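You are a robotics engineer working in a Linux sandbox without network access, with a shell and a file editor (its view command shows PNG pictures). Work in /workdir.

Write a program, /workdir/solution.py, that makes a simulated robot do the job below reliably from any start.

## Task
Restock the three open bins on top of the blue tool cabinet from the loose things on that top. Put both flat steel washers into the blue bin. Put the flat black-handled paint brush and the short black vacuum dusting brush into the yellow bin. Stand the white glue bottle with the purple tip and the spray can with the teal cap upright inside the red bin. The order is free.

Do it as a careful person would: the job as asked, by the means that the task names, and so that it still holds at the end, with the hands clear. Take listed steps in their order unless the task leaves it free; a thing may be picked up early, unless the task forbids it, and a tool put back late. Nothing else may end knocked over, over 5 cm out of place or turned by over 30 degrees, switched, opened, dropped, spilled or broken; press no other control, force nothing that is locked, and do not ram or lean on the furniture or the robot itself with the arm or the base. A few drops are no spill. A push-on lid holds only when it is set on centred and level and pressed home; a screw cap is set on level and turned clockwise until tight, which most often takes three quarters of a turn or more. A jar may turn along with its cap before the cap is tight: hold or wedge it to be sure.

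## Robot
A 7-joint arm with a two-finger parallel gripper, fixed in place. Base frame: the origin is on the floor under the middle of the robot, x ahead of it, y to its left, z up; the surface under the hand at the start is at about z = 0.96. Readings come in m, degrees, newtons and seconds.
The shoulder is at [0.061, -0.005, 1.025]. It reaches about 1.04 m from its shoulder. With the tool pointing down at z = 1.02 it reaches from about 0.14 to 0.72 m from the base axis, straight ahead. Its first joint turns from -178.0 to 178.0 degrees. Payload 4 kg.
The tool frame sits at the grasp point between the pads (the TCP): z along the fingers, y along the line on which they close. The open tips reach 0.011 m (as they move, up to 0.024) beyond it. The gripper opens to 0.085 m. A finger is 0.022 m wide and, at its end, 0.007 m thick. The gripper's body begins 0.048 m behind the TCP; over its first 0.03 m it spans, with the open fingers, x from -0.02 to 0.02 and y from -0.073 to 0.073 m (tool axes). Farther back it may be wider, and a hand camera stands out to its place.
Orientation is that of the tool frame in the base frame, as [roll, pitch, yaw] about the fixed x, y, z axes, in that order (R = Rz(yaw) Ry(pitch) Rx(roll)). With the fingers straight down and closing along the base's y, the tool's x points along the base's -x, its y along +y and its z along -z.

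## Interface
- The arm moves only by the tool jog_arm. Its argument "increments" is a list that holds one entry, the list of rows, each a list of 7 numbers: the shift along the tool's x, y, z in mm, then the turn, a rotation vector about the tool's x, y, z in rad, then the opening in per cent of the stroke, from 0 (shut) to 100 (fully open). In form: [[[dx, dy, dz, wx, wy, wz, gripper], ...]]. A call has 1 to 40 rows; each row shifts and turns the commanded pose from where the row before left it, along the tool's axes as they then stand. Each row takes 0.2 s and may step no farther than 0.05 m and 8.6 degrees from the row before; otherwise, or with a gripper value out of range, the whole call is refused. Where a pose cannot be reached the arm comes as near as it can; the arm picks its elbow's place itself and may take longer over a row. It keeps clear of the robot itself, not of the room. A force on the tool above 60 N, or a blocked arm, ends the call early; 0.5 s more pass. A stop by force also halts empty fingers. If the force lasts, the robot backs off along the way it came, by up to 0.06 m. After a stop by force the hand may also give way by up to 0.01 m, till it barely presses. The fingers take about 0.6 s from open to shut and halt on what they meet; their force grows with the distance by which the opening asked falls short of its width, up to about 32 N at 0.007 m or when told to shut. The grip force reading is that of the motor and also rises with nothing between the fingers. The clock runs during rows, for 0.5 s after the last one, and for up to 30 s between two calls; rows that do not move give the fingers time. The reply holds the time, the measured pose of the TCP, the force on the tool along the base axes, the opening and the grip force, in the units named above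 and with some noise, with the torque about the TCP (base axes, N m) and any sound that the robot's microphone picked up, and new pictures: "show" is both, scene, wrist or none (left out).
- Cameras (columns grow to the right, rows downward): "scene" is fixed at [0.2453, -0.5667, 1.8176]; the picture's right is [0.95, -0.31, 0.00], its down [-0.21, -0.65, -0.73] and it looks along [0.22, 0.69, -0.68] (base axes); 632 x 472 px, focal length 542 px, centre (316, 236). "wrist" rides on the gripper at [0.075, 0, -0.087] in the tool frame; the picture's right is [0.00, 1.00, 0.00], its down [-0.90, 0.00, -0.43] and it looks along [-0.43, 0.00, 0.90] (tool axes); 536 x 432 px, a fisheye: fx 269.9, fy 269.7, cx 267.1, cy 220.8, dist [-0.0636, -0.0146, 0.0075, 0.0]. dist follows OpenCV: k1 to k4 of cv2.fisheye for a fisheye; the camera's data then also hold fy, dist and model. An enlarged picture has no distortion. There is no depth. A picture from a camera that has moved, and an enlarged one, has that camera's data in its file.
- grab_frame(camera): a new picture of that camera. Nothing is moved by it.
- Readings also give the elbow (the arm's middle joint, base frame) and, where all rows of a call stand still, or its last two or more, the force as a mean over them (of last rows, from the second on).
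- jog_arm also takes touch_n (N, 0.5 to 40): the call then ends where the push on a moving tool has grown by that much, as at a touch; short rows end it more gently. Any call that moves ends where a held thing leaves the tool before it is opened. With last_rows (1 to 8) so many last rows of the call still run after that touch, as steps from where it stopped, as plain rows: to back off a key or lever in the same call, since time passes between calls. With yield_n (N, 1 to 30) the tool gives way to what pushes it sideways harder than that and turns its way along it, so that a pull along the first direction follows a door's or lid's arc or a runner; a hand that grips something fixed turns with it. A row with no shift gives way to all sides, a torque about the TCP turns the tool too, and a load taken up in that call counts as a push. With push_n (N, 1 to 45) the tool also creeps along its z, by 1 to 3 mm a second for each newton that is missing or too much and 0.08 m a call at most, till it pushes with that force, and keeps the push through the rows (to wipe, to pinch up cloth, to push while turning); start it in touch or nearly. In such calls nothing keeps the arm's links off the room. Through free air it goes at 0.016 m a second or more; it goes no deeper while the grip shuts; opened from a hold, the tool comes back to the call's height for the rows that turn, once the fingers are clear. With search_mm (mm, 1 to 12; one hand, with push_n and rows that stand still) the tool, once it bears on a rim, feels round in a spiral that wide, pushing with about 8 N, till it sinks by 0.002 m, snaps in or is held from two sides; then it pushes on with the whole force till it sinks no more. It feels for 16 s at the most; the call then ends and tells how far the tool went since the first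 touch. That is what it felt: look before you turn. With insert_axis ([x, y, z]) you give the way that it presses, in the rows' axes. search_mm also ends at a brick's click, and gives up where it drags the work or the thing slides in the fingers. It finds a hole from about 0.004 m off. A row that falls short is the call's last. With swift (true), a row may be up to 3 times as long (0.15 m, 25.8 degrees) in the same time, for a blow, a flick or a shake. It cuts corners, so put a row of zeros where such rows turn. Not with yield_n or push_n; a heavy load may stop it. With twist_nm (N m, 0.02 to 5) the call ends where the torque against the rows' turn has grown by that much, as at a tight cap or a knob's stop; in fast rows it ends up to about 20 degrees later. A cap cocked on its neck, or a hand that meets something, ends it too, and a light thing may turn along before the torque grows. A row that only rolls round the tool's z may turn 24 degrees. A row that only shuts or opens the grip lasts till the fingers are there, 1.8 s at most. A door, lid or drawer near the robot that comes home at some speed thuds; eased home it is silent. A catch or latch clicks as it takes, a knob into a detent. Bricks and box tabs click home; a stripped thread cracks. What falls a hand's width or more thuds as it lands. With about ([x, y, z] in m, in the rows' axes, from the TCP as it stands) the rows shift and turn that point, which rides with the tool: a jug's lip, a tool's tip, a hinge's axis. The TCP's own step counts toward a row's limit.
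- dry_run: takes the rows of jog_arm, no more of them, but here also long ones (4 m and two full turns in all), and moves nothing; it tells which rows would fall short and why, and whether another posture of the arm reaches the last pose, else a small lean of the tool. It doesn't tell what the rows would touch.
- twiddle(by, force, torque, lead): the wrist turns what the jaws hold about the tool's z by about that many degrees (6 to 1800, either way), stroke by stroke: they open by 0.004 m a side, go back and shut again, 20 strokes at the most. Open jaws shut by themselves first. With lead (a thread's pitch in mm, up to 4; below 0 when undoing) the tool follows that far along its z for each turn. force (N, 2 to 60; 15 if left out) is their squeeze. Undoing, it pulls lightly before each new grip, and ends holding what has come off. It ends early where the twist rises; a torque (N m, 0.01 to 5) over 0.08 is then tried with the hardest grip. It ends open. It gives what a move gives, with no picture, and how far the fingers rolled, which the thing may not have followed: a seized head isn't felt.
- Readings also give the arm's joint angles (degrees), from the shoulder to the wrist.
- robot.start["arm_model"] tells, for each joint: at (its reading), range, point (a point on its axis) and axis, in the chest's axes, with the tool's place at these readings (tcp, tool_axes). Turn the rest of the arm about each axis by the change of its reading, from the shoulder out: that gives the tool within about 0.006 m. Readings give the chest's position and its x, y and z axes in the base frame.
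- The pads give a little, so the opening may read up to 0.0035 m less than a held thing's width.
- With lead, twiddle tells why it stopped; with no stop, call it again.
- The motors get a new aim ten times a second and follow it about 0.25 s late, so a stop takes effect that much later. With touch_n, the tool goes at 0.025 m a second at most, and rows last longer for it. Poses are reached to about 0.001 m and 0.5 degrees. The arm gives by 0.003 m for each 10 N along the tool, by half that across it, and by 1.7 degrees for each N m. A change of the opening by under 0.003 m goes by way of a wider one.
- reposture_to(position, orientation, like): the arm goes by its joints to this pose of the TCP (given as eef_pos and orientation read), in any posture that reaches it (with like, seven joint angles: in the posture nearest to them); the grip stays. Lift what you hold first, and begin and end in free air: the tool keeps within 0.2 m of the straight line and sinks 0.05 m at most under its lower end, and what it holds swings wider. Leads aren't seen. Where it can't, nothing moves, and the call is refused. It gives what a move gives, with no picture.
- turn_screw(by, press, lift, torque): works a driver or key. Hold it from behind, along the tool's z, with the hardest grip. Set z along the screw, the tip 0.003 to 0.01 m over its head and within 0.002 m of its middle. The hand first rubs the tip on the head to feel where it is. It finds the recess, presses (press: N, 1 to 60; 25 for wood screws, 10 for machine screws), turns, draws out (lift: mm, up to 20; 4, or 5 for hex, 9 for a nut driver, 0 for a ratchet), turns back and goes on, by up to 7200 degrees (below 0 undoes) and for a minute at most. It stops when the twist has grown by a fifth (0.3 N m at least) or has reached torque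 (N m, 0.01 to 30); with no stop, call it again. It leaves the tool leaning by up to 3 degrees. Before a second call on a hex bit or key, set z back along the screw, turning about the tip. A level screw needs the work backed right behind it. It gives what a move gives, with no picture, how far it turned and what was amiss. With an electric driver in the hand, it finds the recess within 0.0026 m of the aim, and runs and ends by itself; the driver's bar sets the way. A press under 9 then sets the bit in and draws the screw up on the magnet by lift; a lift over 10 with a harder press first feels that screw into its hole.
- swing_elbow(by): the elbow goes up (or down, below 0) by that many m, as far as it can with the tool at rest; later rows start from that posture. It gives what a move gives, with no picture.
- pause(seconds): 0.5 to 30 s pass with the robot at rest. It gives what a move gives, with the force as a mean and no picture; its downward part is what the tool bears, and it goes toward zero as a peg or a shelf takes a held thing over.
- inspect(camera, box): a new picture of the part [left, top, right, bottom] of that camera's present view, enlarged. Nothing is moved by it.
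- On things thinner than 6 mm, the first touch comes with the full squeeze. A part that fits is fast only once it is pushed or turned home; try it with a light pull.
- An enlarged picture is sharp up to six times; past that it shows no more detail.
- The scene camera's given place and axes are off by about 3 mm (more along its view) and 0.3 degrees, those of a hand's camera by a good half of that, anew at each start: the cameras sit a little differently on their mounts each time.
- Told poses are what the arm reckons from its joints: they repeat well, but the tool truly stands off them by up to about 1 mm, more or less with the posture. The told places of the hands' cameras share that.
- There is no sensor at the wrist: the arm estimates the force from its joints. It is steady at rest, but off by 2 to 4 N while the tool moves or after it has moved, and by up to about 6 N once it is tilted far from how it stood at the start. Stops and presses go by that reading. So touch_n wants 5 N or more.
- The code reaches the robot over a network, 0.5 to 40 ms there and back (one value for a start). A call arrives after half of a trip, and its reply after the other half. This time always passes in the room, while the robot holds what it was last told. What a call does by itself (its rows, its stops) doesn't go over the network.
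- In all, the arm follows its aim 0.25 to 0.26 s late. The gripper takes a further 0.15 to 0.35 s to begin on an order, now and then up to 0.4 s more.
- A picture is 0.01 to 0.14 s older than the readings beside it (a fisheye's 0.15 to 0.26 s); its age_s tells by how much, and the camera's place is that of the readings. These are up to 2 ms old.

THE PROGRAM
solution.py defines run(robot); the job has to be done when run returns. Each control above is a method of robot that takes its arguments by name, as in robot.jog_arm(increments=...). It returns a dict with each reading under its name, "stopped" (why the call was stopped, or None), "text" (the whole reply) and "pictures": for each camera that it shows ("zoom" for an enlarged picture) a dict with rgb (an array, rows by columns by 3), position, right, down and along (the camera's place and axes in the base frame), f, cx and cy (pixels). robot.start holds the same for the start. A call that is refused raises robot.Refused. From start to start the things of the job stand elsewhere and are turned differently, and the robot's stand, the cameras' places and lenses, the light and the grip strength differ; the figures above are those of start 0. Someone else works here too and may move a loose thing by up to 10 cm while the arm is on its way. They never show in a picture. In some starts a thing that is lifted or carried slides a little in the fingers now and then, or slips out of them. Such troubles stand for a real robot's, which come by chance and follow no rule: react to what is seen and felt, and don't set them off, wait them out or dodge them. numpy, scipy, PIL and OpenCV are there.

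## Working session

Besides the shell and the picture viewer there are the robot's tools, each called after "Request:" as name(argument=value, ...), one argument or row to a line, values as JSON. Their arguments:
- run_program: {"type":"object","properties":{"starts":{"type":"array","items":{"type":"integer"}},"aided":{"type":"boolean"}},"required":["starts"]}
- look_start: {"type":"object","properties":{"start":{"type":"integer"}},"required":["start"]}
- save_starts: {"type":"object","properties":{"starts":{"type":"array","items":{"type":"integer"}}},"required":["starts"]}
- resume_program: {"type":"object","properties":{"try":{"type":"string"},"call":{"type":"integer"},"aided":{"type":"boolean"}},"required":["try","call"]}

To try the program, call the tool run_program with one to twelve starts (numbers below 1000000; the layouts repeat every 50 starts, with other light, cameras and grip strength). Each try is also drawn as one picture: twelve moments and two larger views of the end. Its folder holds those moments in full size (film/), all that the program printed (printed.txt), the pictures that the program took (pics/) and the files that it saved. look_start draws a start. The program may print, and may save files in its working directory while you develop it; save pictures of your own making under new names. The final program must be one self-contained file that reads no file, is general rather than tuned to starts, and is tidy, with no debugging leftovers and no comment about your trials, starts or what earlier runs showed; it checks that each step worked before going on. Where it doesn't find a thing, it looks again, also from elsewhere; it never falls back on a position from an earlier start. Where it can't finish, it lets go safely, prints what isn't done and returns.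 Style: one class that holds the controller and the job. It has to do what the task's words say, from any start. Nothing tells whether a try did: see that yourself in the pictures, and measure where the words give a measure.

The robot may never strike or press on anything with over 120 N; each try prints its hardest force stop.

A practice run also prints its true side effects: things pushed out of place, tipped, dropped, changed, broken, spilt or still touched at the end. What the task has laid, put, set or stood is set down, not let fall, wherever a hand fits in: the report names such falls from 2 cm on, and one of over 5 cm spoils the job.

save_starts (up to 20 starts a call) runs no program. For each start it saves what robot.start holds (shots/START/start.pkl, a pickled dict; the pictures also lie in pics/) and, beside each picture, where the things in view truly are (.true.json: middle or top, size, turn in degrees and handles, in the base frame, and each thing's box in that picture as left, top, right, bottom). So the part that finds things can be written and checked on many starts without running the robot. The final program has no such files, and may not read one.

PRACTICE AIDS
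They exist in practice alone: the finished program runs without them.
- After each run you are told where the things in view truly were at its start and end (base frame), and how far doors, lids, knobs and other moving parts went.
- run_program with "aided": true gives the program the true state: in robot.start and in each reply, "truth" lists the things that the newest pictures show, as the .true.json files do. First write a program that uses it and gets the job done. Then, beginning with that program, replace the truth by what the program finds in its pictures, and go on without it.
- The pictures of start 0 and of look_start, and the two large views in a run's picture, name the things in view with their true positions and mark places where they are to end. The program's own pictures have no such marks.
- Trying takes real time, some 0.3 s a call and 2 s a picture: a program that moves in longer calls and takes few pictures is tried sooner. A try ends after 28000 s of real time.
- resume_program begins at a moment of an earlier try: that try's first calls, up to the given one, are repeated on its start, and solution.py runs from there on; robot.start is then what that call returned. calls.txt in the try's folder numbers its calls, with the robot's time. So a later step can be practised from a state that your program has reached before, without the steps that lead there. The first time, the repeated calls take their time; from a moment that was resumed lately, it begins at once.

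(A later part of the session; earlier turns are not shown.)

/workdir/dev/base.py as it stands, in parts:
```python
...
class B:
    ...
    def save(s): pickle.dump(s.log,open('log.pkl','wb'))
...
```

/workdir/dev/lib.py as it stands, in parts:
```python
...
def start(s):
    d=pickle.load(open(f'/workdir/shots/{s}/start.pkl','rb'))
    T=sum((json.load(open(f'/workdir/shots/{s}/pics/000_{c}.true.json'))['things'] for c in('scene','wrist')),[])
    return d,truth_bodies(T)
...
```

View /workdir/runs/054_start2014/film.png

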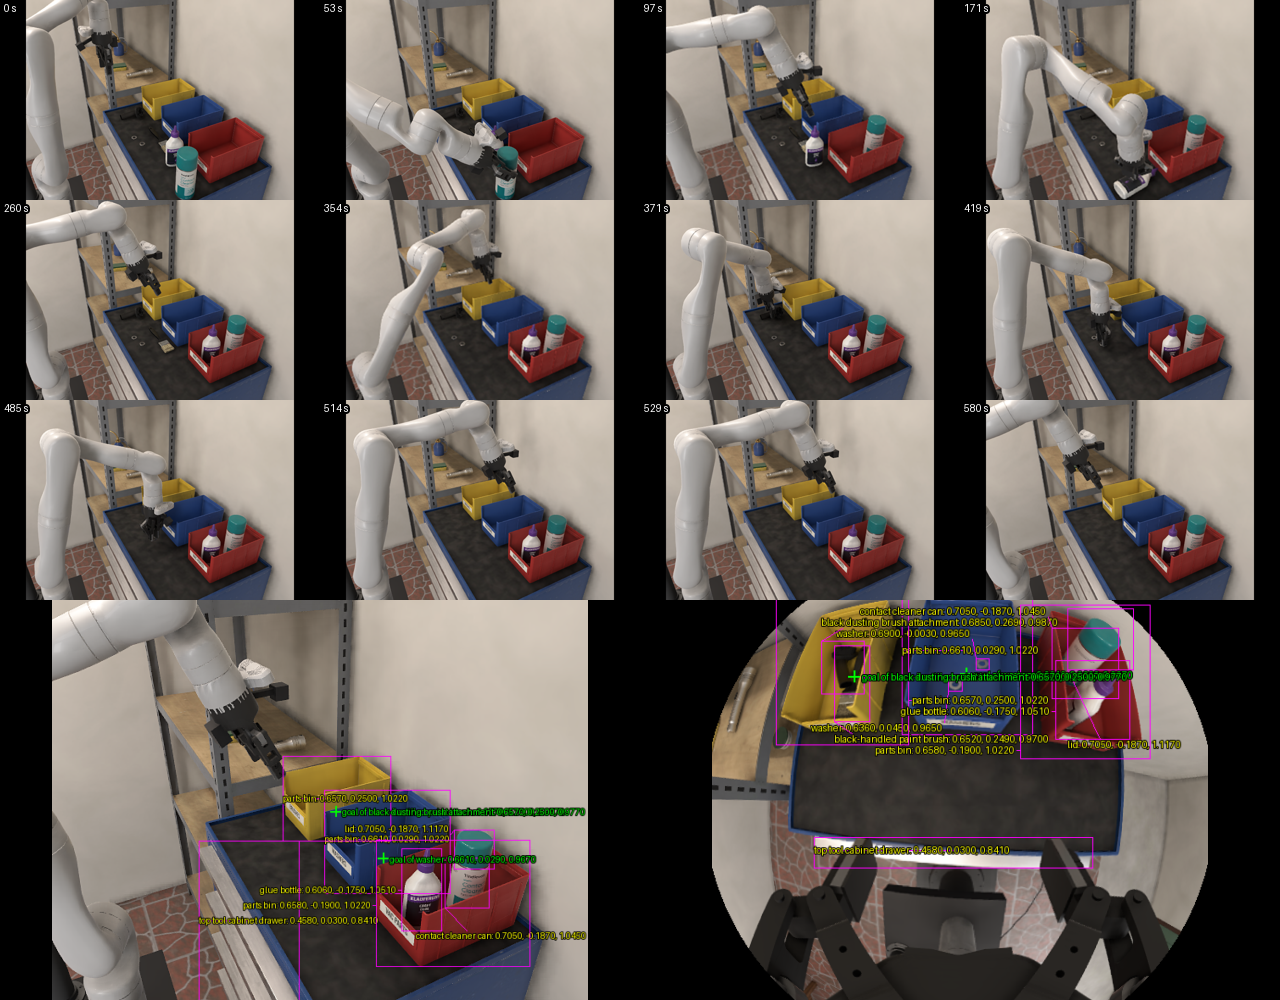

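```bash
cd /workdir; ls runs/054_start2014 runs/054_start2014/film; head -c 1500 runs/054_start2014/calls.txt; grep -n -i -E "stopp|heard|left the" runs/054_start2014/calls.txt | cut -c1-260 | head -40
```

```text
runs/054_start2014:
calls.txt
film
film.png
pics
printed.txt
solution.py

runs/054_start2014/film:
00_0s.png
01_53s.png
02_97s.png
03_171s.png
04_260s.png
05_354s.png
06_371s.png
07_419s.png
08_485s.png
09_514s.png
10_529s.png
11_580s.png
1 6.8 s jog_arm
2 6.9 s grab_frame
3 6.9 s grab_frame
4 9.4 s jog_arm
5 9.4 s grab_frame
6 9.4 s inspect
7 11.2 s jog_arm
8 11.2 s grab_frame
9 11.2 s inspect
10 13.0 s jog_arm
11 13.0 s grab_frame
12 13.1 s inspect
13 14.6 s jog_arm
14 14.6 s grab_frame
15 14.7 s inspect
16 16.4 s jog_arm
17 16.4 s grab_frame
18 16.5 s inspect
19 16.5 s grab_frame
20 34.1 s jog_arm
21 34.1 s grab_frame
22 34.1 s grab_frame
23 34.2 s inspect
24 36.7 s jog_arm
25 36.7 s grab_frame
26 36.7 s grab_frame
27 36.8 s inspect
28 39.3 s jog_arm
29 39.3 s grab_frame
30 39.3 s grab_frame
31 39.4 s inspect
32 43.3 s jog_arm
33 43.3 s grab_frame
34 43.3 s grab_frame
35 49.0 s jog_arm
36 49.0 s grab_frame
37 49.0 s grab_frame
38 52.7 s jog_arm
39 52.7 s grab_frame
40 52.7 s grab_frame
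41 54.1 s jog_arm
42 56.3 s jog_arm
43 65.2 s jog_arm
44 65.2 s grab_frame
45 66.5 s jog_arm
46 66.5 s grab_frame
47 66.6 s grab_frame
48 66.6 s grab_frame
49 70.9 s jog_arm
50 72.6 s jog_arm
51 77.4 s jog_arm
52 79.5 s jog_arm
53 83.0 s jog_arm
54 85.2 s jog_arm
55 86.7 s jog_arm
56 89.6 s reposture_to
57 89.6 s grab_frame
58 89.7 s grab_frame
59 89.7 s inspect
60 91.7 s jog_arm
61 91.7 s grab_frame
62 91.7 s grab_frame
63 96.8 s jog_arm
64 99.8 s jog_arm
65 99.8 s grab_frame
66 99.8 s grab_frame
67 103.3 s jog_arm
68 103.3 s grab_frame
69 103.4 s grab_frame
70 104.7 s jog_arm
71 106.5 s jog_arm
72 116.0 s jog_arm
73 119.5 s jog_arm
74 121.6 s jog_arm
75 121.7 s grab_frame
76 121.7 s inspect
77 123.4 s jog_arm
78 123.4 s gra
```

```bash
cd /workdir; ls runs/054_start2014/pics | tail -12; python3 - <<'E'
from PIL import Image, ImageDraw
import glob
W=Image.new('RGB',(4*400,3*380))
for i,s in enumerate(range(2012,2024)):
    f=sorted(glob.glob(f'runs/054_start{s}/film/11_*.png'))[0]
    im=Image.open(f).convert('RGB'); 
    im=im.crop((im.width*0.27,im.height*0.1,im.width,im.height)).resize((400,380))
    ImageDraw.Draw(im).text((330,5),str(s),fill='red')
    W.paste(im,(400*(i%4),380*(i//4)))
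W.save('dev/ends054.png')
E
grep -n -E "swing|reposture" runs/054_start2014/calls.txt; grep -c swing runs/054_*/calls.txt
```

```text
346_zoom.json
346_zoom.png
356_wrist.json
356_wrist.png
357_scene.json
357_scene.png
365_wrist.json
365_wrist.png
366_scene.json
366_scene.png
367_zoom.json
367_zoom.png
56:56 89.6 s reposture_to
runs/054_start2012/calls.txt:0
runs/054_start2013/calls.txt:0
runs/054_start2014/calls.txt:0
runs/054_start2015/calls.txt:0
runs/054_start2016/calls.txt:0
runs/054_start2017/calls.txt:0
runs/054_start2018/calls.txt:0
runs/054_start2019/calls.txt:0
runs/054_start2020/calls.txt:0
runs/054_start2021/calls.txt:0
runs/054_start2022/calls.txt:0
runs/054_start2023/calls.txt:0
```

View /workdir/dev/ends054.png

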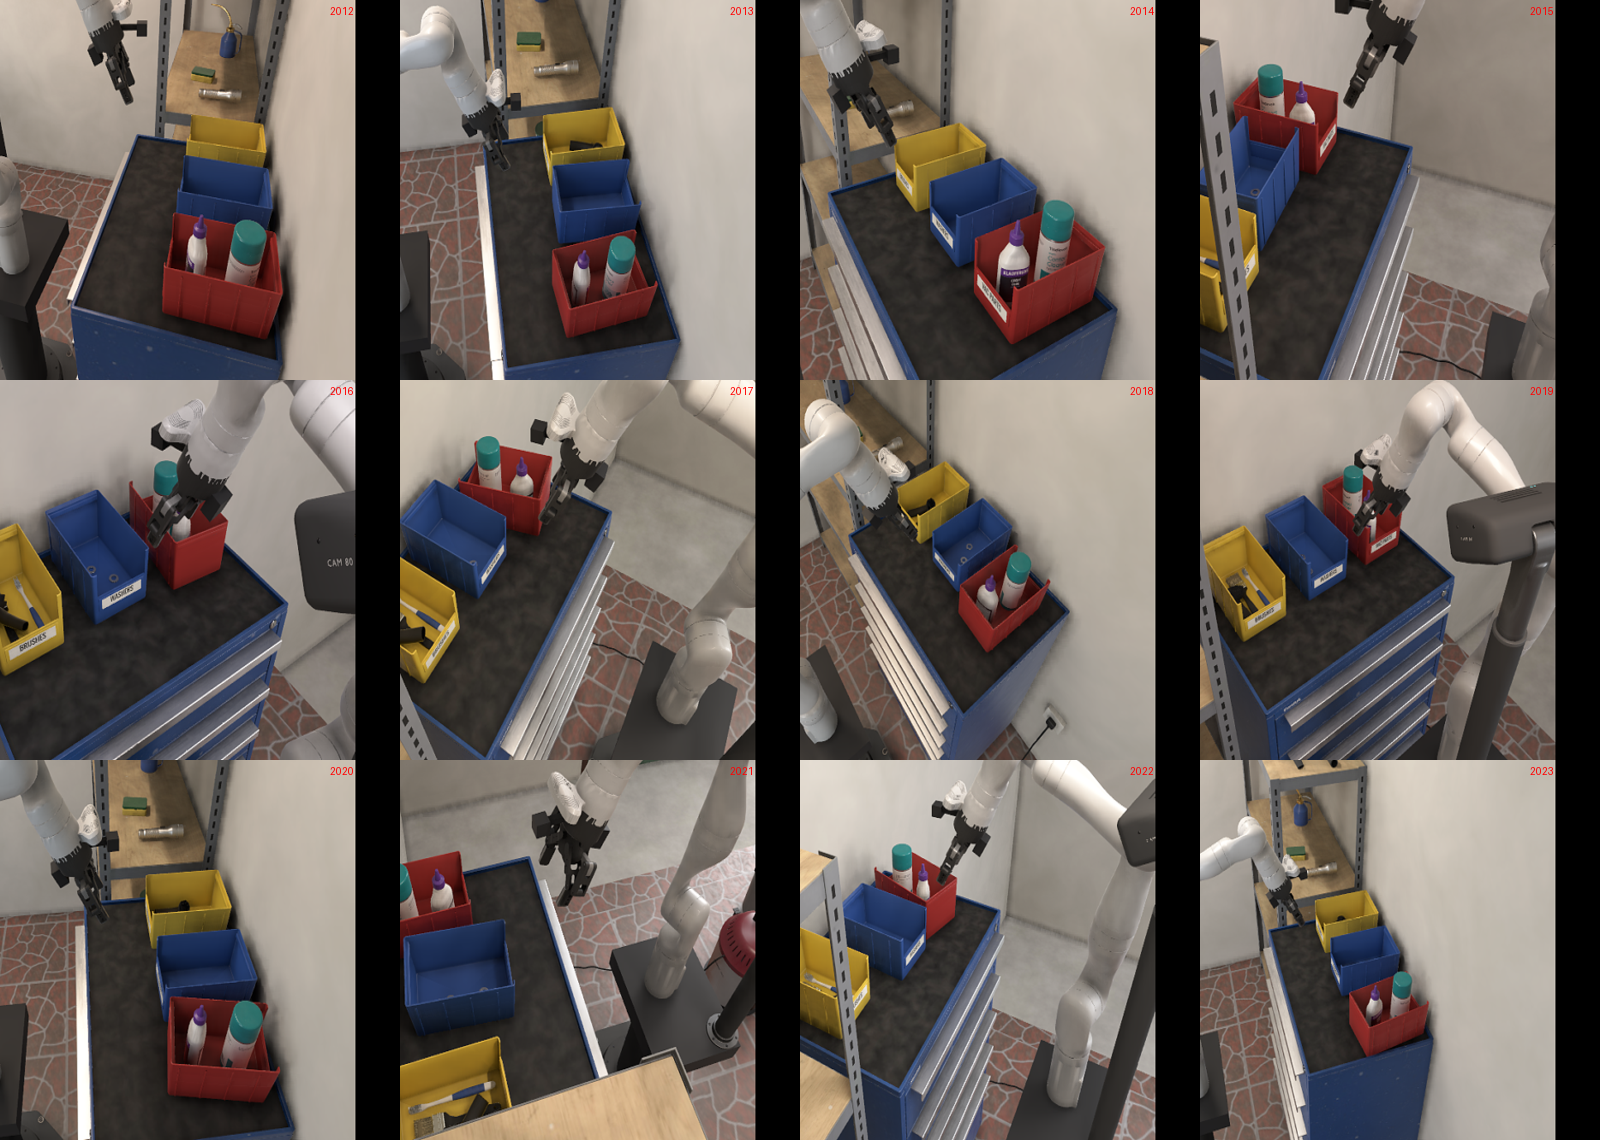

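```bash
cd /workdir; sed -n 195,345p runs/054_start2014/calls.txt | awk '{printf "%s:%s:%s  ", $1,$2,substr($4,1,4)}'; echo; ls runs/054_start2014/pics | grep png | tail -75 | tr '\n' ' '; cat dev/probe.py | head -40
```

```text
195:353.8:jog_  196:355.8:jog_  197:357.5:jog_  198:357.5:grab  199:357.5:grab  200:357.6:insp  201:359.9:jog_  202:359.9:grab  203:360.0:grab  204:360.2:insp  205:365.3:jog_  206:367.4:jog_  207:367.4:grab  208:367.5:grab  209:371.4:jog_  210:371.4:grab  211:371.4:grab  212:373.2:jog_  213:374.9:jog_  214:383.4:jog_  215:384.9:jog_  216:384.9:grab  217:384.9:grab  218:388.5:jog_  219:390.4:jog_  220:395.2:jog_  221:396.3:jog_  222:398.0:jog_  223:399.5:jog_  224:403.0:jog_  225:404.6:jog_  226:406.3:jog_  227:406.3:grab  228:406.3:grab  229:406.4:insp  230:409.3:jog_  231:409.3:grab  232:409.4:grab  233:409.6:insp  234:413.8:jog_  235:415.8:jog_  236:415.8:grab  237:415.8:grab  238:419.3:jog_  239:419.3:grab  240:419.3:grab  241:421.8:jog_  242:422.9:jog_  243:424.6:jog_  244:426.1:jog_  245:432.2:jog_  246:434.7:jog_  247:434.7:grab  248:434.8:grab  249:438.7:jog_  250:440.6:jog_  251:445.0:jog_  252:446.6:jog_  253:450.3:jog_  254:453.8:jog_  255:455.9:jog_  256:455.9:grab  257:456.0:grab  258:456.0:insp  259:458.6:jog_  260:458.7:grab  261:458.7:grab  262:458.9:insp  263:462.9:jog_  264:464.9:jog_  265:464.9:grab  266:464.9:grab  267:468.3:jog_  268:468.3:grab  269:468.4:grab  270:470.5:jog_  271:471.6:jog_  272:473.1:jog_  273:474.6:jog_  274:480.3:jog_  275:484.6:jog_  276:484.6:grab  277:484.6:grab  278:487.5:jog_  279:488.4:jog_  280:489.7:jog_  281:492.8:jog_  282:495.1:jog_  283:495.1:grab  284:495.2:insp  285:496.8:jog_  286:496.8:grab  287:496.8:insp  288:498.4:jog_  289:498.4:grab  290:498.4:insp  291:500.0:jog_  292:500.0:grab  293:500.0:insp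  294:501.6:jog_  295:501.6:grab  296:501.7:insp  297:501.7:grab  298:506.4:jog_  299:506.4:grab  300:506.5:grab  301:506.5:insp  302:508.7:jog_  303:508.7:grab  304:508.8:grab  305:508.8:insp  306:511.2:jog_  307:511.2:grab  308:511.3:grab  309:511.3:insp  310:513.7:jog_  311:513.7:grab  312:513.8:grab  313:514.0:insp  314:518.5:jog_  315:522.2:jog_  316:522.2:grab  317:522.3:grab  318:523.4:jog_  319:527.2:jog_  320:529.1:jog_  321:529.1:grab  322:529.1:grab  323:529.4:insp  324:533.5:jog_  325:537.8:jog_  326:541.0:jog_  327:543.2:jog_  328:544.3:jog_  329:545.8:jog_  330:547.3:jog_  331:554.1:jog_  332:555.9:jog_  333:555.9:grab  334:555.9:grab  335:561.2:jog_  336:563.1:jog_  337:567.6:jog_  338:569.4:jog_  339:573.1:jog_  340:575.4:jog_  341:577.5:jog_  342:577.5:grab  343:577.6:grab  344:577.6:insp  345:580.2:jog_  
194_scene.png 198_wrist.png 199_scene.png 200_zoom.png 210_wrist.png 211_scene.png 220_wrist.png 221_scene.png 222_zoom.png 224_wrist.png 225_scene.png 226_zoom.png 229_wrist.png 230_scene.png 232_wrist.png 233_scene.png 238_wrist.png 239_scene.png 250_wrist.png 251_scene.png 252_zoom.png 254_wrist.png 255_scene.png 256_zoom.png 259_wrist.png 260_scene.png 262_wrist.png 263_scene.png 270_wrist.png 271_scene.png 279_wrist.png 280_scene.png 281_zoom.png 283_wrist.png 284_scene.png 285_zoom.png 288_wrist.png 289_scene.png 291_wrist.png 292_scene.png 299_wrist.png 300_scene.png 306_wrist.png 307_zoom.png 309_wrist.png 310_zoom.png 312_wrist.png 313_zoom.png 315_wrist.png 316_zoom.png 318_wrist.png 319_zoom.png 320_scene.png 322_wrist.png 323_scene.png 324_zoom.png 326_wrist.png 327_scene.png 328_zoom.png 330_wrist.png 331_scene.png 332_zoom.png 334_wrist.png 335_scene.png 336_zoom.png 339_wrist.png 340_scene.png 344_wrist.png 345_scene.png 346_zoom.png 356_wrist.png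 357_scene.png 365_wrist.png 366_scene.png 367_zoom.png def run(robot):
    print(robot.start["text"][:900])
    for cam in ("wrist", "scene"):
        r = robot.grab_frame(camera=cam)
        print([(t["name"], t.get("centre"), t.get("tilt")) for t in r.get("truth") or [] if any(w in t["name"] for w in ("can", "lid", "washer"))])
```

```bash
cd /workdir; cmp solution.py dev/final_v4.py && cp dev/probe.py solution.py
```

```text
(no output)
```

Request:
resume_program(
  try="054_start2014",
  call=278,
  aided=true,
)

```text
start 2014: the program ran to its end; ended at 488 s after 2 calls; force stops 0; side effects: none; picture: runs/055_start2014/film.png
truly, at the start (base frame, m): washer middle [0.405, 0.1, 0.961], turned -92.0 degrees; parts bin middle [0.657, 0.03, 1.022], turned -90.0 degrees; washer middle [0.42, 0.045, 0.961], turned 92.0 degrees; black-handled paint brush middle [0.498, 0.042, 0.966], turned -178.0 degrees; parts bin middle [0.657, 0.25, 1.022], turned -90.0 degrees; black dusting brush attachment middle [0.458, 0.252, 0.979], turned -87.0 degrees; glue bottle middle [0.484, -0.115, 1.047], turned -12.0 degrees; contact cleaner can middle [0.447, -0.251, 1.041], turned -13.0 degrees; toothbrush middle [0.655, 0.208, 0.972], turned 0.0 degrees
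truly, at the end (base frame, m): parts bin middle [0.657, 0.03, 1.022], turned -90.0 degrees; parts bin middle [0.657, 0.25, 1.022], turned -90.0 degrees; glue bottle middle [0.606, -0.175, 1.051], turned -20.0 degrees; contact cleaner can middle [0.705, -0.187, 1.045], turned -11.0 degrees; parts bin middle [0.658, -0.19, 1.022], turned -90.0 degrees; lid middle [0.705, -0.187, 1.117], turned -11.0 degrees; top tool cabinet drawer middle [0.458, 0.03, 0.841], slid to 0.0 (shut 0.0, open 0.375); second tool cabinet drawer middle [0.458, 0.03, 0.694], slid to 0.0 (shut 0.0, open 0.375)
truly, parts that move: top tool cabinet drawer slides from 0 (shut) to 375 (open) mm: 0 at the start, 0 to 0 on the way, 0 at the end; second tool cabinet drawer slides from 0 (shut) to 375 (open) mm: 0 at the start, 0 to 0 on the way, 0 at the end; third tool cabinet drawer slides from 0 (shut) to 375 (open) mm: 0 at the start, 0 to 0 on the way, 0 at the end
clock: 487.5
eef_pos: [0.6226, 0.0005, 1.033]
orientation: [179.0, -0.9, -74.4]
force: [0.9, -0.2, 1.8]
mean force: [0.76, -0.47, 1.11]
wrist_torque: [0.14, -0.06, 0.25]
gripper_width: 0.0209
finger_force: 0.0
joint angles: [-2.0, 37.1, -5.5, 56.5, 4.4, 87.3, -77.0]
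elbow: [0.3129, -0.0141, 1.361]
joints allow a turn about the tool's z of: [110.0, -280.0]
chest position: [0.0, -0.0, 1.0247]
chest axes: [[1.0, 0.0, 0.0], [0.0, 1.0, 0.0], [0.0, 0.0, 1.0]]
[('washer', [0.625, -0.001, 0.965], 0), ('washer', [0.686, -0.002, 0.965], 0), ('contact cleaner can', [0.705, -0.187, 1.045], 0), ('lid', [0.705, -0.187, 1.117], 0)]
[('contact cleaner can', [0.705, -0.187, 1.045], 0), ('lid', [0.705, -0.187, 1.117], 0)]
```

```bash
cd /workdir; cp dev/final_v4.py solution.py; ls -d runs/055*; ls runs/055*/pics
```

```text
runs/055_start2014
316_wrist.json
316_wrist.png
317_scene.json
317_scene.png
```

```bash
cd /workdir; cat > dev/probe2.py <<'E'
def run(robot):
    print(robot.start["stopped"], "|", robot.start["text"][:420])
E
cp dev/probe2.py solution.py
```

```text
(no output)
```

Request:
resume_program(
  try="054_start2014",
  call=279,
)

```text
start 2014: the program ran to its end; ended at 491 s after 0 calls; force stops 0; side effects: none; picture: runs/056_start2014/film.png
truly, at the start (base frame, m): washer middle [0.405, 0.1, 0.961], turned -92.0 degrees; parts bin middle [0.657, 0.03, 1.022], turned -90.0 degrees; washer middle [0.42, 0.045, 0.961], turned 92.0 degrees; black-handled paint brush middle [0.498, 0.042, 0.966], turned -178.0 degrees; parts bin middle [0.657, 0.25, 1.022], turned -90.0 degrees; black dusting brush attachment middle [0.458, 0.252, 0.979], turned -87.0 degrees; glue bottle middle [0.484, -0.115, 1.047], turned -12.0 degrees; contact cleaner can middle [0.447, -0.251, 1.041], turned -13.0 degrees; toothbrush middle [0.655, 0.208, 0.972], turned 0.0 degrees
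truly, at the end (base frame, m): parts bin middle [0.657, 0.03, 1.022], turned -90.0 degrees; parts bin middle [0.657, 0.25, 1.022], turned -90.0 degrees; glue bottle middle [0.606, -0.175, 1.051], turned -20.0 degrees; contact cleaner can middle [0.705, -0.187, 1.045], turned -11.0 degrees; lid middle [0.705, -0.187, 1.117], turned -11.0 degrees; parts bin middle [0.658, -0.19, 1.022], turned -90.0 degrees
truly, parts that move: top tool cabinet drawer slides from 0 (shut) to 375 (open) mm: 0 at the start, 0 to 0 on the way, 0 at the end; second tool cabinet drawer slides from 0 (shut) to 375 (open) mm: 0 at the start, 0 to 0 on the way, 0 at the end
None | clock: 491.3
eef_pos: [0.4529, -0.2155, 1.219]
orientation: [-180.0, -25.2, -28.7]
force: [-1.9, 0.8, -1.1]
mean force: [-2.01, -0.17, -0.88]
wrist_torque: [-0.05, -0.38, 0.34]
gripper_width: 0.0209
finger_force: 0.0
joint angles: [-30.9, 0.9, -1.9, 79.3, -0.2, 74.6, 0.4]
elbow: [0.0629, -0.0081, 1.446]
joints allow a turn about the tool's z of: [170.0, -170.0]
chest position: [0.0, -0.0, 1.0247]
chest axes: [[1.0, 0
```

```bash
cd /workdir; cp dev/final_v4.py solution.py
```

```text
(no output)
```

Request:
run_program(
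  starts=[2024,2025,2026,2027,2028,2029,2030,2031,2032,2033,2034,2035],
)

```text
start 2024: the program ran to its end; ended at 519 s after 309 calls; force stops 0; side effects: none; picture: runs/057_start2024/film.png
truly, at the start (base frame, m): washer middle [0.423, 0.159, 0.961], turned 139.0 degrees; parts bin middle [0.707, -0.02, 1.022], turned -90.0 degrees; washer middle [0.417, 0.087, 0.961], turned -11.0 degrees; black-handled paint brush middle [0.581, 0.1, 0.966], turned -90.0 degrees; parts bin middle [0.707, 0.2, 1.022], turned -90.0 degrees; black dusting brush attachment middle [0.508, 0.202, 0.979], turned -87.0 degrees; glue bottle middle [0.474, 0.022, 1.047], turned -104.0 degrees; parts bin top [0.677, -0.197, 0.964], turned -90.0 degrees; contact cleaner can middle [0.469, -0.307, 1.041], turned 112.0 degrees
truly, at the end (base frame, m): washer middle [0.657, -0.022, 0.965], turned 101.0 degrees; parts bin middle [0.707, -0.02, 1.022], turned -90.0 degrees; washer middle [0.733, -0.011, 0.965], turned 32.0 degrees; black-handled paint brush middle [0.689, 0.205, 0.97], turned -90.0 degrees; parts bin middle [0.707, 0.2, 1.022], turned -90.0 degrees; black dusting brush attachment middle [0.693, 0.219, 0.998], turned -47.0 degrees; glue bottle middle [0.625, -0.181, 1.051], turned -115.0 degrees; parts bin top [0.677, -0.197, 0.964], turned -90.0 degrees; contact cleaner can middle [0.726, -0.199, 1.045], turned 137.0 degrees; lid middle [0.726, -0.199, 1.117], turned 137.0 degrees; parts bin middle [0.677, -0.197, 1.022], turned -90.0 degrees; top tool cabinet drawer middle [0.508, -0.02, 0.841], slid to 0.0 (shut 0.0, open 0.375)
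truly, parts that move: top tool cabinet drawer slides from 0 (shut) to 375 (open) mm: 0 at the start, 0 to 0 on the way, 0 at the end; second tool cabinet drawer slides from 0 (shut) to 375 (open) mm: 0 at the start, 0 to 0 on the way, 0 at the end
Looking again: the paint brush does not go into the yellow bin.

start 2025: the program ran to its end; ended at 458 s after 277 calls; force stops 0; side effects: none; picture: runs/057_start2025/film.png
truly, at the start (base frame, m): washer middle [0.516, 0.21, 0.961], turned 146.0 degrees; parts bin middle [0.757, 0.03, 1.022], turned -90.0 degrees; washer middle [0.613, 0.065, 0.961], turned 174.0 degrees; black-handled paint brush middle [0.631, 0.15, 0.966], turned -90.0 degrees; parts bin middle [0.757, 0.25, 1.022], turned -90.0 degrees; black dusting brush attachment middle [0.558, 0.252, 0.979], turned -87.0 degrees; glue bottle middle [0.526, -0.172, 1.047], turned 171.0 degrees; parts bin top [0.725, -0.2, 0.964], turned -75.0 degrees; contact cleaner can middle [0.482, -0.262, 1.041], turned 4.0 degrees
truly, at the end (base frame, m): washer middle [0.784, 0.06, 0.965], turned -87.0 degrees; parts bin middle [0.757, 0.03, 1.022], turned -90.0 degrees; washer middle [0.72, 0.057, 0.965], turned -79.0 degrees; black-handled paint brush middle [0.76, 0.254, 0.97], turned -89.0 degrees; parts bin middle [0.757, 0.249, 1.022], turned -90.0 degrees; black dusting brush attachment middle [0.746, 0.249, 0.989], turned -126.0 degrees; glue bottle middle [0.685, -0.194, 1.051], turned -137.0 degrees; parts bin top [0.725, -0.2, 0.964], turned -75.0 degrees; contact cleaner can middle [0.772, -0.189, 1.045], turned 23.0 degrees; lid middle [0.772, -0.189, 1.117], turned 23.0 degrees; parts bin middle [0.725, -0.2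, 1.022], turned -75.0 degrees; top tool cabinet drawer middle [0.558, 0.03, 0.841], slid to 0.0 (shut 0.0, open 0.375)
truly, parts that move: top tool cabinet drawer slides from 0 (shut) to 375 (open) mm: 0 at the start, 0 to 0 on the way, 0 at the end; second tool cabinet drawer slides from 0 (shut) to 375 (open) mm: 0 at the start, 0 to 0 on the way, 0 at the end; third tool cabinet drawer slides from 0 (shut) to 375 (open) mm: 0 at the start, 0 to 0 on the way, 0 at the end
Looking again: the glue bottle slipped out of the fingers.

start 2026: the program ran to its end; ended at 515 s after 347 calls; force stops 0; side effects: none; picture: runs/057_start2026/film.png
truly, at the start (base frame, m): washer middle [0.372, 0.091, 0.961], turned -12.0 degrees; parts bin middle [0.657, 0.08, 1.022], turned -90.0 degrees; washer middle [0.46, 0.029, 0.961], turned 47.0 degrees; black-handled paint brush middle [0.531, 0.2, 0.966], turned -90.0 degrees; parts bin middle [0.657, 0.3, 1.022], turned -90.0 degrees; black dusting brush attachment middle [0.458, 0.302, 0.979], turned -87.0 degrees; glue bottle middle [0.467, -0.079, 1.047], turned 62.0 degrees; contact cleaner can middle [0.381, -0.21, 1.041], turned 108.0 degrees; lid middle [0.381, -0.21, 1.113], turned 108.0 degrees; top tool cabinet drawer middle [0.458, 0.08, 0.841], slid to 0.0 (shut 0.0, open 0.375)
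truly, at the end (base frame, m): washer middle [0.623, 0.046, 0.965], turned -90.0 degrees; parts bin middle [0.657, 0.078, 1.022], turned -90.0 degrees; washer middle [0.684, 0.05, 0.965], turned 23.0 degrees; black-handled paint brush middle [0.649, 0.326, 0.969], turned 81.0 degrees; parts bin middle [0.657, 0.3, 1.022], turned -90.0 degrees; black dusting brush attachment middle [0.68, 0.298, 0.992], turned -45.0 degrees; glue bottle middle [0.606, -0.126, 1.051], turned 45.0 degrees; contact cleaner can middle [0.704, -0.141, 1.045], turned 116.0 degrees; lid middle [0.704, -0.141, 1.117], turned 116.0 degrees; top tool cabinet drawer middle [0.458, 0.08, 0.841], slid to 0.0 (shut 0.0, open 0.375); toothbrush middle [0.655, 0.258, 0.972], turned 0.0 degrees; parts bin middle [0.657, -0.14, 1.022], turned -90.0 degrees
truly, parts that move: top tool cabinet drawer slides from 0 (shut) to 375 (open) mm: 0 at the start, 0 to 0 on the way, 0 at the end
Looking again: the spray can slid in the fingers.
Looking again: the paint brush slipped out of the fingers.
Looking again: the washer slipped out of the fingers.

start 2027: the program ran to its end; ended at 730 s after 491 calls; force stops 0; side effects: none; picture: runs/057_start2027/film.png
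truly, at the start (base frame, m): washer middle [0.512, 0.103, 0.961], turned 30.0 degrees; parts bin middle [0.757, -0.02, 1.022], turned -90.0 degrees; washer middle [0.465, -0.144, 0.961], turned 14.0 degrees; black-handled paint brush middle [0.592, 0.017, 0.966], turned -3.0 degrees; parts bin middle [0.757, 0.2, 1.022], turned -90.0 degrees; black dusting brush attachment middle [0.558, 0.202, 0.979], turned -87.0 degrees; glue bottle middle [0.536, -0.153, 1.047], turned 116.0 degrees; parts bin top [0.78, -0.229, 0.964], turned -180.0 degrees; contact cleaner can middle [0.566, -0.272, 1.041], turned -3.0 degrees; lid middle [0.566, -0.272, 1.113], turned -3.0 degrees
truly, at the end (base frame, m): washer middle [0.72, 0.012, 0.965], turned -60.0 degrees; parts bin middle [0.757, -0.02, 1.022], turned -90.0 degrees; washer middle [0.786, -0.004, 0.965], turned 54.0 degrees; black-handled paint brush middle [0.745, 0.197, 0.97], turned -90.0 degrees; parts bin middle [0.757, 0.199, 1.022], turned -90.0 degrees; black dusting brush attachment middle [0.727, 0.217, 0.994], turned -50.0 degrees; glue bottle middle [0.766, -0.174, 1.051], turned -163.0 degrees; contact cleaner can middle [0.792, -0.274, 1.045], turned -15.0 degrees; lid middle [0.792, -0.274, 1.117], turned -15.0 degrees; toothbrush middle [0.755, 0.157, 0.972], turned 0.0 degrees; top tool cabinet drawer middle [0.558, -0.02, 0.841], slid to 0.0 (shut 0.0, open 0.375)
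truly, parts that move: top tool cabinet drawer slides from 0 (shut) to 375 (open) mm: 0 at the start, 0 to 0 on the way, 0 at the end; second tool cabinet drawer slides from 0 (shut) to 375 (open) mm: 0 at the start, 0 to 0 on the way, 0 at the end; third tool cabinet drawer slides from 0 (shut) to 375 (open) mm: 0 at the start, 0 to 0 on the way, 0 at the end
Looking again: the spray can slid in the fingers.
Looking again: the glue bottle slipped out of the fingers.
Looking again: the washer slipped out of the fingers.
Looking again: the hand has no room to draw the red bin back.
Looking again: the hand has no room to draw the red bin back.

start 2028: the program ran to its end; ended at 344 s after 202 calls; force stops 0; side effects: none; picture: runs/057_start2028/film.png
truly, at the start (base frame, m): washer middle [0.431, -0.132, 0.961], turned 174.0 degrees; parts bin middle [0.581, -0.006, 1.022], turned 94.0 degrees; washer middle [0.397, -0.147, 0.961], turned 119.0 degrees; black-handled paint brush middle [0.531, 0.15, 0.966], turned -90.0 degrees; parts bin middle [0.657, 0.25, 1.022], turned -90.0 degrees; black dusting brush attachment middle [0.458, 0.252, 0.979], turned -87.0 degrees; glue bottle middle [0.491, -0.216, 1.047], turned 85.0 degrees; parts bin top [0.657, -0.19, 0.964], turned -90.0 degrees; contact cleaner can middle [0.382, -0.23, 1.041], turned 149.0 degrees; lid middle [0.382, -0.23, 1.113], turned 149.0 degrees; parts bin middle [0.657, -0.19, 1.022], turned -90.0 degrees
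truly, at the end (base frame, m): washer middle [0.625, -0.016, 0.965], turned 150.0 degrees; parts bin middle [0.581, -0.006, 1.022], turned 94.0 degrees; washer middle [0.56, 0.001, 0.965], turned 168.0 degrees; black-handled paint brush middle [0.635, 0.261, 0.97], turned -69.0 degrees; parts bin middle [0.657, 0.25, 1.022], turned -90.0 degrees; black dusting brush attachment middle [0.682, 0.255, 0.993], turned -49.0 degrees; glue bottle middle [0.606, -0.175, 1.051], turned 90.0 degrees; contact cleaner can middle [0.701, -0.19, 1.045], turned 153.0 degrees; lid middle [0.701, -0.19, 1.117], turned 153.0 degrees; top tool cabinet drawer middle [0.458, 0.03, 0.841], slid to 0.0 (shut 0.0, open 0.375); toothbrush middle [0.655, 0.208, 0.972], turned 0.0 degrees; parts bin middle [0.657, -0.19, 1.022], turned -90.0 degrees
truly, parts that move: top tool cabinet drawer slides from 0 (shut) to 375 (open) mm: 0 at the start, 0 to 0 on the way, 0 at the end; second tool cabinet drawer slides from 0 (shut) to 375 (open) mm: 0 at the start, 0 to 0 on the way, 0 at the end

start 2029: the program ran to its end; ended at 362 s after 213 calls; force stops 0; side effects: none; picture: runs/057_start2029/film.png
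truly, at the start (base frame, m): washer middle [0.509, -0.141, 0.961], turned -71.0 degrees; parts bin middle [0.707, 0.03, 1.022], turned -90.0 degrees; washer middle [0.413, 0.018, 0.961], turned -135.0 degrees; black-handled paint brush middle [0.581, 0.15, 0.966], turned -90.0 degrees; parts bin middle [0.707, 0.25, 1.022], turned -90.0 degrees; black dusting brush attachment middle [0.508, 0.252, 0.979], turned -87.0 degrees; glue bottle middle [0.535, 0.038, 1.047], turned -98.0 degrees; parts bin top [0.698, -0.199, 0.964], turned -101.0 degrees; contact cleaner can middle [0.488, -0.258, 1.041], turned 17.0 degrees; lid middle [0.488, -0.258, 1.113], turned 17.0 degrees
truly, at the end (base frame, m): washer middle [0.735, 0.043, 0.965], turned 23.0 degrees; parts bin middle [0.707, 0.03, 1.022], turned -90.0 degrees; washer middle [0.654, 0.03, 0.965], turned -100.0 degrees; black-handled paint brush middle [0.692, 0.249, 0.97], turned -90.0 degrees; parts bin middle [0.708, 0.251, 1.022], turned -90.0 degrees; black dusting brush attachment middle [0.669, 0.269, 0.991], turned -61.0 degrees; glue bottle middle [0.65, -0.174, 1.051], turned -161.0 degrees; parts bin top [0.698, -0.199, 0.964], turned -101.0 degrees; contact cleaner can middle [0.744, -0.208, 1.045], turned 16.0 degrees; lid middle [0.744, -0.208, 1.117], turned 16.0 degrees; top tool cabinet drawer middle [0.508, 0.03, 0.841], slid to 0.0 (shut 0.0, open 0.375); parts bin middle [0.698, -0.199, 1.022], turned -101.0 degrees
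truly, parts that move: top tool cabinet drawer slides from 0 (shut) to 375 (open) mm: 0 at the start, 0 to 0 on the way, 0 at the end; second tool cabinet drawer slides from 0 (shut) to 375 (open) mm: 0 at the start, 0 to 0 on the way, 0 at the end; third tool cabinet drawer slides from 0 (shut) to 375 (open) mm: 0 at the start, 0 to 0 on the way, 0 at the end

start 2030: the program ran to its end; ended at 372 s after 212 calls; force stops 0; side effects: none; picture: runs/057_start2030/film.png
truly, at the start (base frame, m): washer middle [0.522, 0.08, 0.961], turned -9.0 degrees; parts bin middle [0.707, 0.03, 1.022], turned -90.0 degrees; washer middle [0.448, 0.019, 0.961], turned 59.0 degrees; black-handled paint brush middle [0.581, 0.15, 0.966], turned -90.0 degrees; parts bin middle [0.707, 0.25, 1.022], turned -90.0 degrees; black dusting brush attachment middle [0.508, 0.252, 0.979], turned -87.0 degrees; glue bottle middle [0.514, -0.14, 1.047], turned 56.0 degrees; parts bin top [0.716, -0.162, 0.964], turned 86.0 degrees; contact cleaner can middle [0.438, -0.251, 1.041], turned 161.0 degrees
truly, at the end (base frame, m): washer middle [0.737, 0.017, 0.965], turned -94.0 degrees; parts bin middle [0.707, 0.03, 1.022], turned -90.0 degrees; washer middle [0.671, 0.057, 0.965], turned -113.0 degrees; black-handled paint brush middle [0.687, 0.258, 0.97], turned -68.0 degrees; parts bin middle [0.707, 0.25, 1.022], turned -90.0 degrees; black dusting brush attachment middle [0.677, 0.275, 0.987], turned -61.0 degrees; glue bottle middle [0.665, -0.146, 1.051], turned 22.0 degrees; parts bin top [0.716, -0.162, 0.964], turned 86.0 degrees; contact cleaner can middle [0.758, -0.168, 1.045], turned 175.0 degrees; lid middle [0.758, -0.168, 1.117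], turned 175.0 degrees; parts bin middle [0.716, -0.162, 1.022], turned 86.0 degrees; top tool cabinet drawer middle [0.508, 0.03, 0.841], slid to 0.0 (shut 0.0, open 0.375)
truly, parts that move: top tool cabinet drawer slides from 0 (shut) to 375 (open) mm: 0 at the start, 0 to 0 on the way, 0 at the end; second tool cabinet drawer slides from 0 (shut) to 375 (open) mm: 0 at the start, 0 to 0 on the way, 0 at the end; third tool cabinet drawer slides from 0 (shut) to 375 (open) mm: 0 at the start, 0 to 0 on the way, 0 at the end

start 2031: the program ran to its end; ended at 812 s after 552 calls; force stops 0; side effects: glue tipped; glue was dropped, not set down; picture: runs/057_start2031/film.png
truly, at the start (base frame, m): washer middle [0.47, -0.054, 0.961], turned -4.0 degrees; parts bin middle [0.75, 0.075, 1.022], turned -8.0 degrees; washer middle [0.444, 0.026, 0.961], turned -170.0 degrees; black-handled paint brush middle [0.461, 0.152, 0.966], turned 24.0 degrees; parts bin middle [0.707, 0.3, 1.022], turned -90.0 degrees; black dusting brush attachment middle [0.508, 0.302, 0.979], turned -87.0 degrees; glue bottle middle [0.534, 0.005, 1.047], turned 117.0 degrees; parts bin top [0.707, -0.14, 0.964], turned -90.0 degrees; contact cleaner can middle [0.451, -0.183, 1.041], turned -55.0 degrees; lid middle [0.451, -0.183, 1.113], turned -55.0 degrees
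truly, at the end (base frame, m): washer middle [0.792, 0.027, 0.965], turned 7.0 degrees; parts bin middle [0.75, 0.075, 1.022], turned -8.0 degrees; washer middle [0.765, 0.103, 0.965], turned 7.0 degrees; black-handled paint brush middle [0.715, 0.304, 0.97], turned 90.0 degrees; parts bin middle [0.707, 0.3, 1.022], turned -90.0 degrees; black dusting brush attachment middle [0.685, 0.302, 0.994], turned -48.0 degrees; glue bottle middle [0.55, -0.162, 1.019], turned 92.0 degrees; parts bin top [0.71, -0.14, 0.964], turned -90.0 degrees; contact cleaner can middle [0.755, -0.144, 1.045], turned 26.0 degrees; lid middle [0.755, -0.144, 1.117], turned 26.0 degrees; toothbrush middle [0.705, 0.258, 0.972], turned 0.0 degrees; top tool cabinet drawer middle [0.508, 0.08, 0.841], slid to 0.0 (shut 0.0, open 0.375); parts bin middle [0.71, -0.14, 1.022], turned -90.0 degrees
truly, parts that move: top tool cabinet drawer slides from 0 (shut) to 375 (open) mm: 0 at the start, 0 to 0 on the way, 0 at the end
Looking again: the spray can slid in the fingers.
Looking again: the glue bottle slipped out of the fingers.
Looking again: a glue bottle is not to be seen.
Looking again: the glue bottle is not where it was.
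Looking again: the glue bottle is not where it was.
Looking again: the glue bottle is not where it was.
Looking again: the glue bottle is not where it was.

start 2032: the program ran to its end; ended at 367 s after 215 calls; force stops 0; side effects: none; picture: runs/057_start2032/film.png
truly, at the start (base frame, m): washer middle [0.437, 0.056, 0.961], turned -27.0 degrees; parts bin middle [0.739, 0.065, 1.022], turned 168.0 degrees; washer middle [0.409, 0.169, 0.961], turned 137.0 degrees; black-handled paint brush middle [0.535, 0.137, 0.966], turned 178.0 degrees; parts bin middle [0.707, 0.3, 1.022], turned -90.0 degrees; black dusting brush attachment middle [0.508, 0.302, 0.979], turned -87.0 degrees; glue bottle middle [0.428, -0.106, 1.047], turned -76.0 degrees; contact cleaner can middle [0.428, -0.201, 1.041], turned 115.0 degrees; lid middle [0.428, -0.201, 1.113], turned 115.0 degrees; parts bin middle [0.664, -0.168, 1.022], turned 92.0 degrees
truly, at the end (base frame, m): washer middle [0.757, 0.092, 0.965], turned -2.0 degrees; parts bin middle [0.739, 0.065, 1.022], turned 168.0 degrees; washer middle [0.779, 0.035, 0.965], turned 128.0 degrees; black-handled paint brush middle [0.702, 0.3, 0.97], turned 90.0 degrees; parts bin middle [0.707, 0.3, 1.022], turned -90.0 degrees; black dusting brush attachment middle [0.703, 0.324, 0.991], turned -73.0 degrees; glue bottle middle [0.612, -0.153, 1.051], turned -131.0 degrees; contact cleaner can middle [0.709, -0.159, 1.045], turned 83.0 degrees; lid middle [0.709, -0.159, 1.117], turned 83.0 degrees; parts bin middle [0.664, -0.168, 1.022], turned 92.0 degrees; top tool cabinet drawer middle [0.508, 0.08, 0.841], slid to 0.0 (shut 0.0, open 0.375); toothbrush middle [0.705, 0.258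, 0.972], turned 0.0 degrees
truly, parts that move: top tool cabinet drawer slides from 0 (shut) to 375 (open) mm: 0 at the start, 0 to 0 on the way, 0 at the end; second tool cabinet drawer slides from 0 (shut) to 375 (open) mm: 0 at the start, 0 to 0 on the way, 0 at the end; third tool cabinet drawer slides from 0 (shut) to 375 (open) mm: 0 at the start, 0 to 0 on the way, 0 at the end

start 2033: the program ran to its end; ended at 476 s after 308 calls; force stops 0; side effects: none; picture: runs/057_start2033/film.png
truly, at the start (base frame, m): washer middle [0.369, -0.149, 0.961], turned 164.0 degrees; parts bin middle [0.657, -0.02, 1.022], turned -90.0 degrees; washer middle [0.375, 0.076, 0.961], turned 72.0 degrees; black-handled paint brush middle [0.466, 0.071, 0.966], turned -6.0 degrees; parts bin middle [0.657, 0.2, 1.022], turned -90.0 degrees; black dusting brush attachment middle [0.458, 0.202, 0.979], turned -87.0 degrees; glue bottle middle [0.374, -0.081, 1.047], turned -114.0 degrees; parts bin top [0.657, -0.24, 0.964], turned -90.0 degrees; contact cleaner can middle [0.447, -0.296, 1.041], turned 72.0 degrees
truly, at the end (base frame, m): washer middle [0.669, 0.008, 0.965], turned -120.0 degrees; parts bin middle [0.661, -0.02, 1.022], turned -90.0 degrees; washer middle [0.611, 0.008, 0.965], turned 65.0 degrees; black-handled paint brush middle [0.648, 0.198, 0.97], turned -89.0 degrees; parts bin middle [0.657, 0.2, 1.022], turned -90.0 degrees; black dusting brush attachment middle [0.631, 0.223, 0.986], turned -66.0 degrees; glue bottle middle [0.608, -0.223, 1.051], turned -170.0 degrees; parts bin top [0.657, -0.24, 0.964], turned -90.0 degrees; contact cleaner can middle [0.704, -0.235, 1.045], turned 49.0 degrees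; lid middle [0.704, -0.235, 1.117], turned 49.0 degrees; top tool cabinet drawer middle [0.458, -0.02, 0.841], slid to 0.0 (shut 0.0, open 0.375); parts bin middle [0.657, -0.24, 1.022], turned -90.0 degrees
truly, parts that move: top tool cabinet drawer slides from 0 (shut) to 375 (open) mm: 0 at the start, 0 to 0 on the way, 0 at the end; second tool cabinet drawer slides from 0 (shut) to 375 (open) mm: 0 at the start, 0 to 0 on the way, 0 at the end; third tool cabinet drawer slides from 0 (shut) to 375 (open) mm: 0 at the start, 0 to 0 on the way, 0 at the end
Looking again: the washer slipped out of the fingers.
Looking again: the washer slipped out of the fingers.

start 2034: the program ran to its end; ended at 385 s after 229 calls; force stops 0; side effects: none; picture: runs/057_start2034/film.png
truly, at the start (base frame, m): washer middle [0.531, 0.092, 0.961], turned 89.0 degrees; parts bin middle [0.757, 0.03, 1.022], turned -90.0 degrees; washer middle [0.546, 0.057, 0.961], turned -15.0 degrees; black-handled paint brush middle [0.631, 0.15, 0.966], turned -90.0 degrees; parts bin middle [0.757, 0.25, 1.022], turned -90.0 degrees; black dusting brush attachment middle [0.558, 0.252, 0.979], turned -87.0 degrees; glue bottle middle [0.573, -0.1, 1.047], turned 140.0 degrees; parts bin top [0.749, -0.183, 0.964], turned 177.0 degrees; contact cleaner can middle [0.61, -0.21, 1.041], turned 114.0 degrees; lid middle [0.61, -0.21, 1.113], turned 114.0 degrees
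truly, at the end (base frame, m): washer middle [0.787, 0.055, 0.965], turned -151.0 degrees; parts bin middle [0.758, 0.03, 1.022], turned -90.0 degrees; washer middle [0.725, 0.021, 0.965], turned -72.0 degrees; black-handled paint brush middle [0.743, 0.251, 0.97], turned -90.0 degrees; parts bin middle [0.757, 0.25, 1.022], turned -90.0 degrees; black dusting brush attachment middle [0.729, 0.268, 0.995], turned -48.0 degrees; glue bottle middle [0.737, -0.127, 1.051], turned 169.0 degrees; parts bin top [0.749, -0.183, 0.964], turned 177.0 degrees; contact cleaner can middle [0.747, -0.225, 1.045], turned 66.0 degrees; lid middle [0.747, -0.225, 1.117], turned 66.0 degrees; parts bin middle [0.749, -0.183, 1.022], turned 177.0 degrees; top tool cabinet drawer middle [0.558, 0.03, 0.841], slid to 0.0 (shut 0.0, open 0.375)
truly, parts that move: top tool cabinet drawer slides from 0 (shut) to 375 (open) mm: 0 at the start, 0 to 0 on the way, 0 at the end; second tool cabinet drawer slides from 0 (shut) to 375 (open) mm: 0 at the start, 0 to 0 on the way, 0 at the end; third tool cabinet drawer slides from 0 (shut) to 375 (open) mm: 0 at the start, 0 to 0 on the way, 0 at the end

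start 2035: the program ran to its end; ended at 358 s after 206 calls; force stops 0; side effects: none; picture: runs/057_start2035/film.png
truly, at the start (base frame, m): washer middle [0.51, 0.144, 0.961], turned -45.0 degrees; parts bin middle [0.704, -0.033, 1.022], turned -84.0 degrees; washer middle [0.477, 0.034, 0.961], turned 168.0 degrees; black-handled paint brush middle [0.631, 0.1, 0.966], turned -90.0 degrees; parts bin middle [0.757, 0.2, 1.022], turned -90.0 degrees; black dusting brush attachment middle [0.558, 0.202, 0.979], turned -87.0 degrees; glue bottle middle [0.518, -0.058, 1.047], turned 0.0 degrees; parts bin top [0.757, -0.24, 0.964], turned -90.0 degrees; contact cleaner can middle [0.574, -0.3, 1.041], turned -79.0 degrees; lid middle [0.574, -0.3, 1.113], turned -79.0 degrees
truly, at the end (base frame, m): washer middle [0.703, -0.06, 0.965], turned 115.0 degrees; parts bin middle [0.704, -0.033, 1.022], turned -84.0 degrees; washer middle [0.727, 0.003, 0.965], turned -121.0 degrees; black-handled paint brush middle [0.747, 0.194, 0.97], turned -90.0 degrees; parts bin middle [0.757, 0.202, 1.022], turned -91.0 degrees; black dusting brush attachment middle [0.732, 0.23, 0.983], turned -68.0 degrees; glue bottle middle [0.705, -0.222, 1.051], turned 30.0 degrees; parts bin top [0.757, -0.24, 0.964], turned -90.0 degrees; contact cleaner can middle [0.805, -0.239, 1.045], turned -66.0 degrees; lid middle [0.805, -0.239, 1.117], turned -66.0 degrees; top tool cabinet drawer middle [0.558, -0.02, 0.841], slid to 0.0 (shut 0.0, open 0.375); parts bin middle [0.757, -0.24, 1.022], turned -90.0 degrees
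truly, parts that move: top tool cabinet drawer slides from 0 (shut) to 375 (open) mm: 0 at the start, 0 to 0 on the way, 0 at the end; second tool cabinet drawer slides from 0 (shut) to 375 (open) mm: 0 at the start, 0 to 0 on the way, 0 at the end; third tool cabinet drawer slides from 0 (shut) to 375 (open) mm: 0 at the start, 0 to 0 on the way, 0 at the end
```

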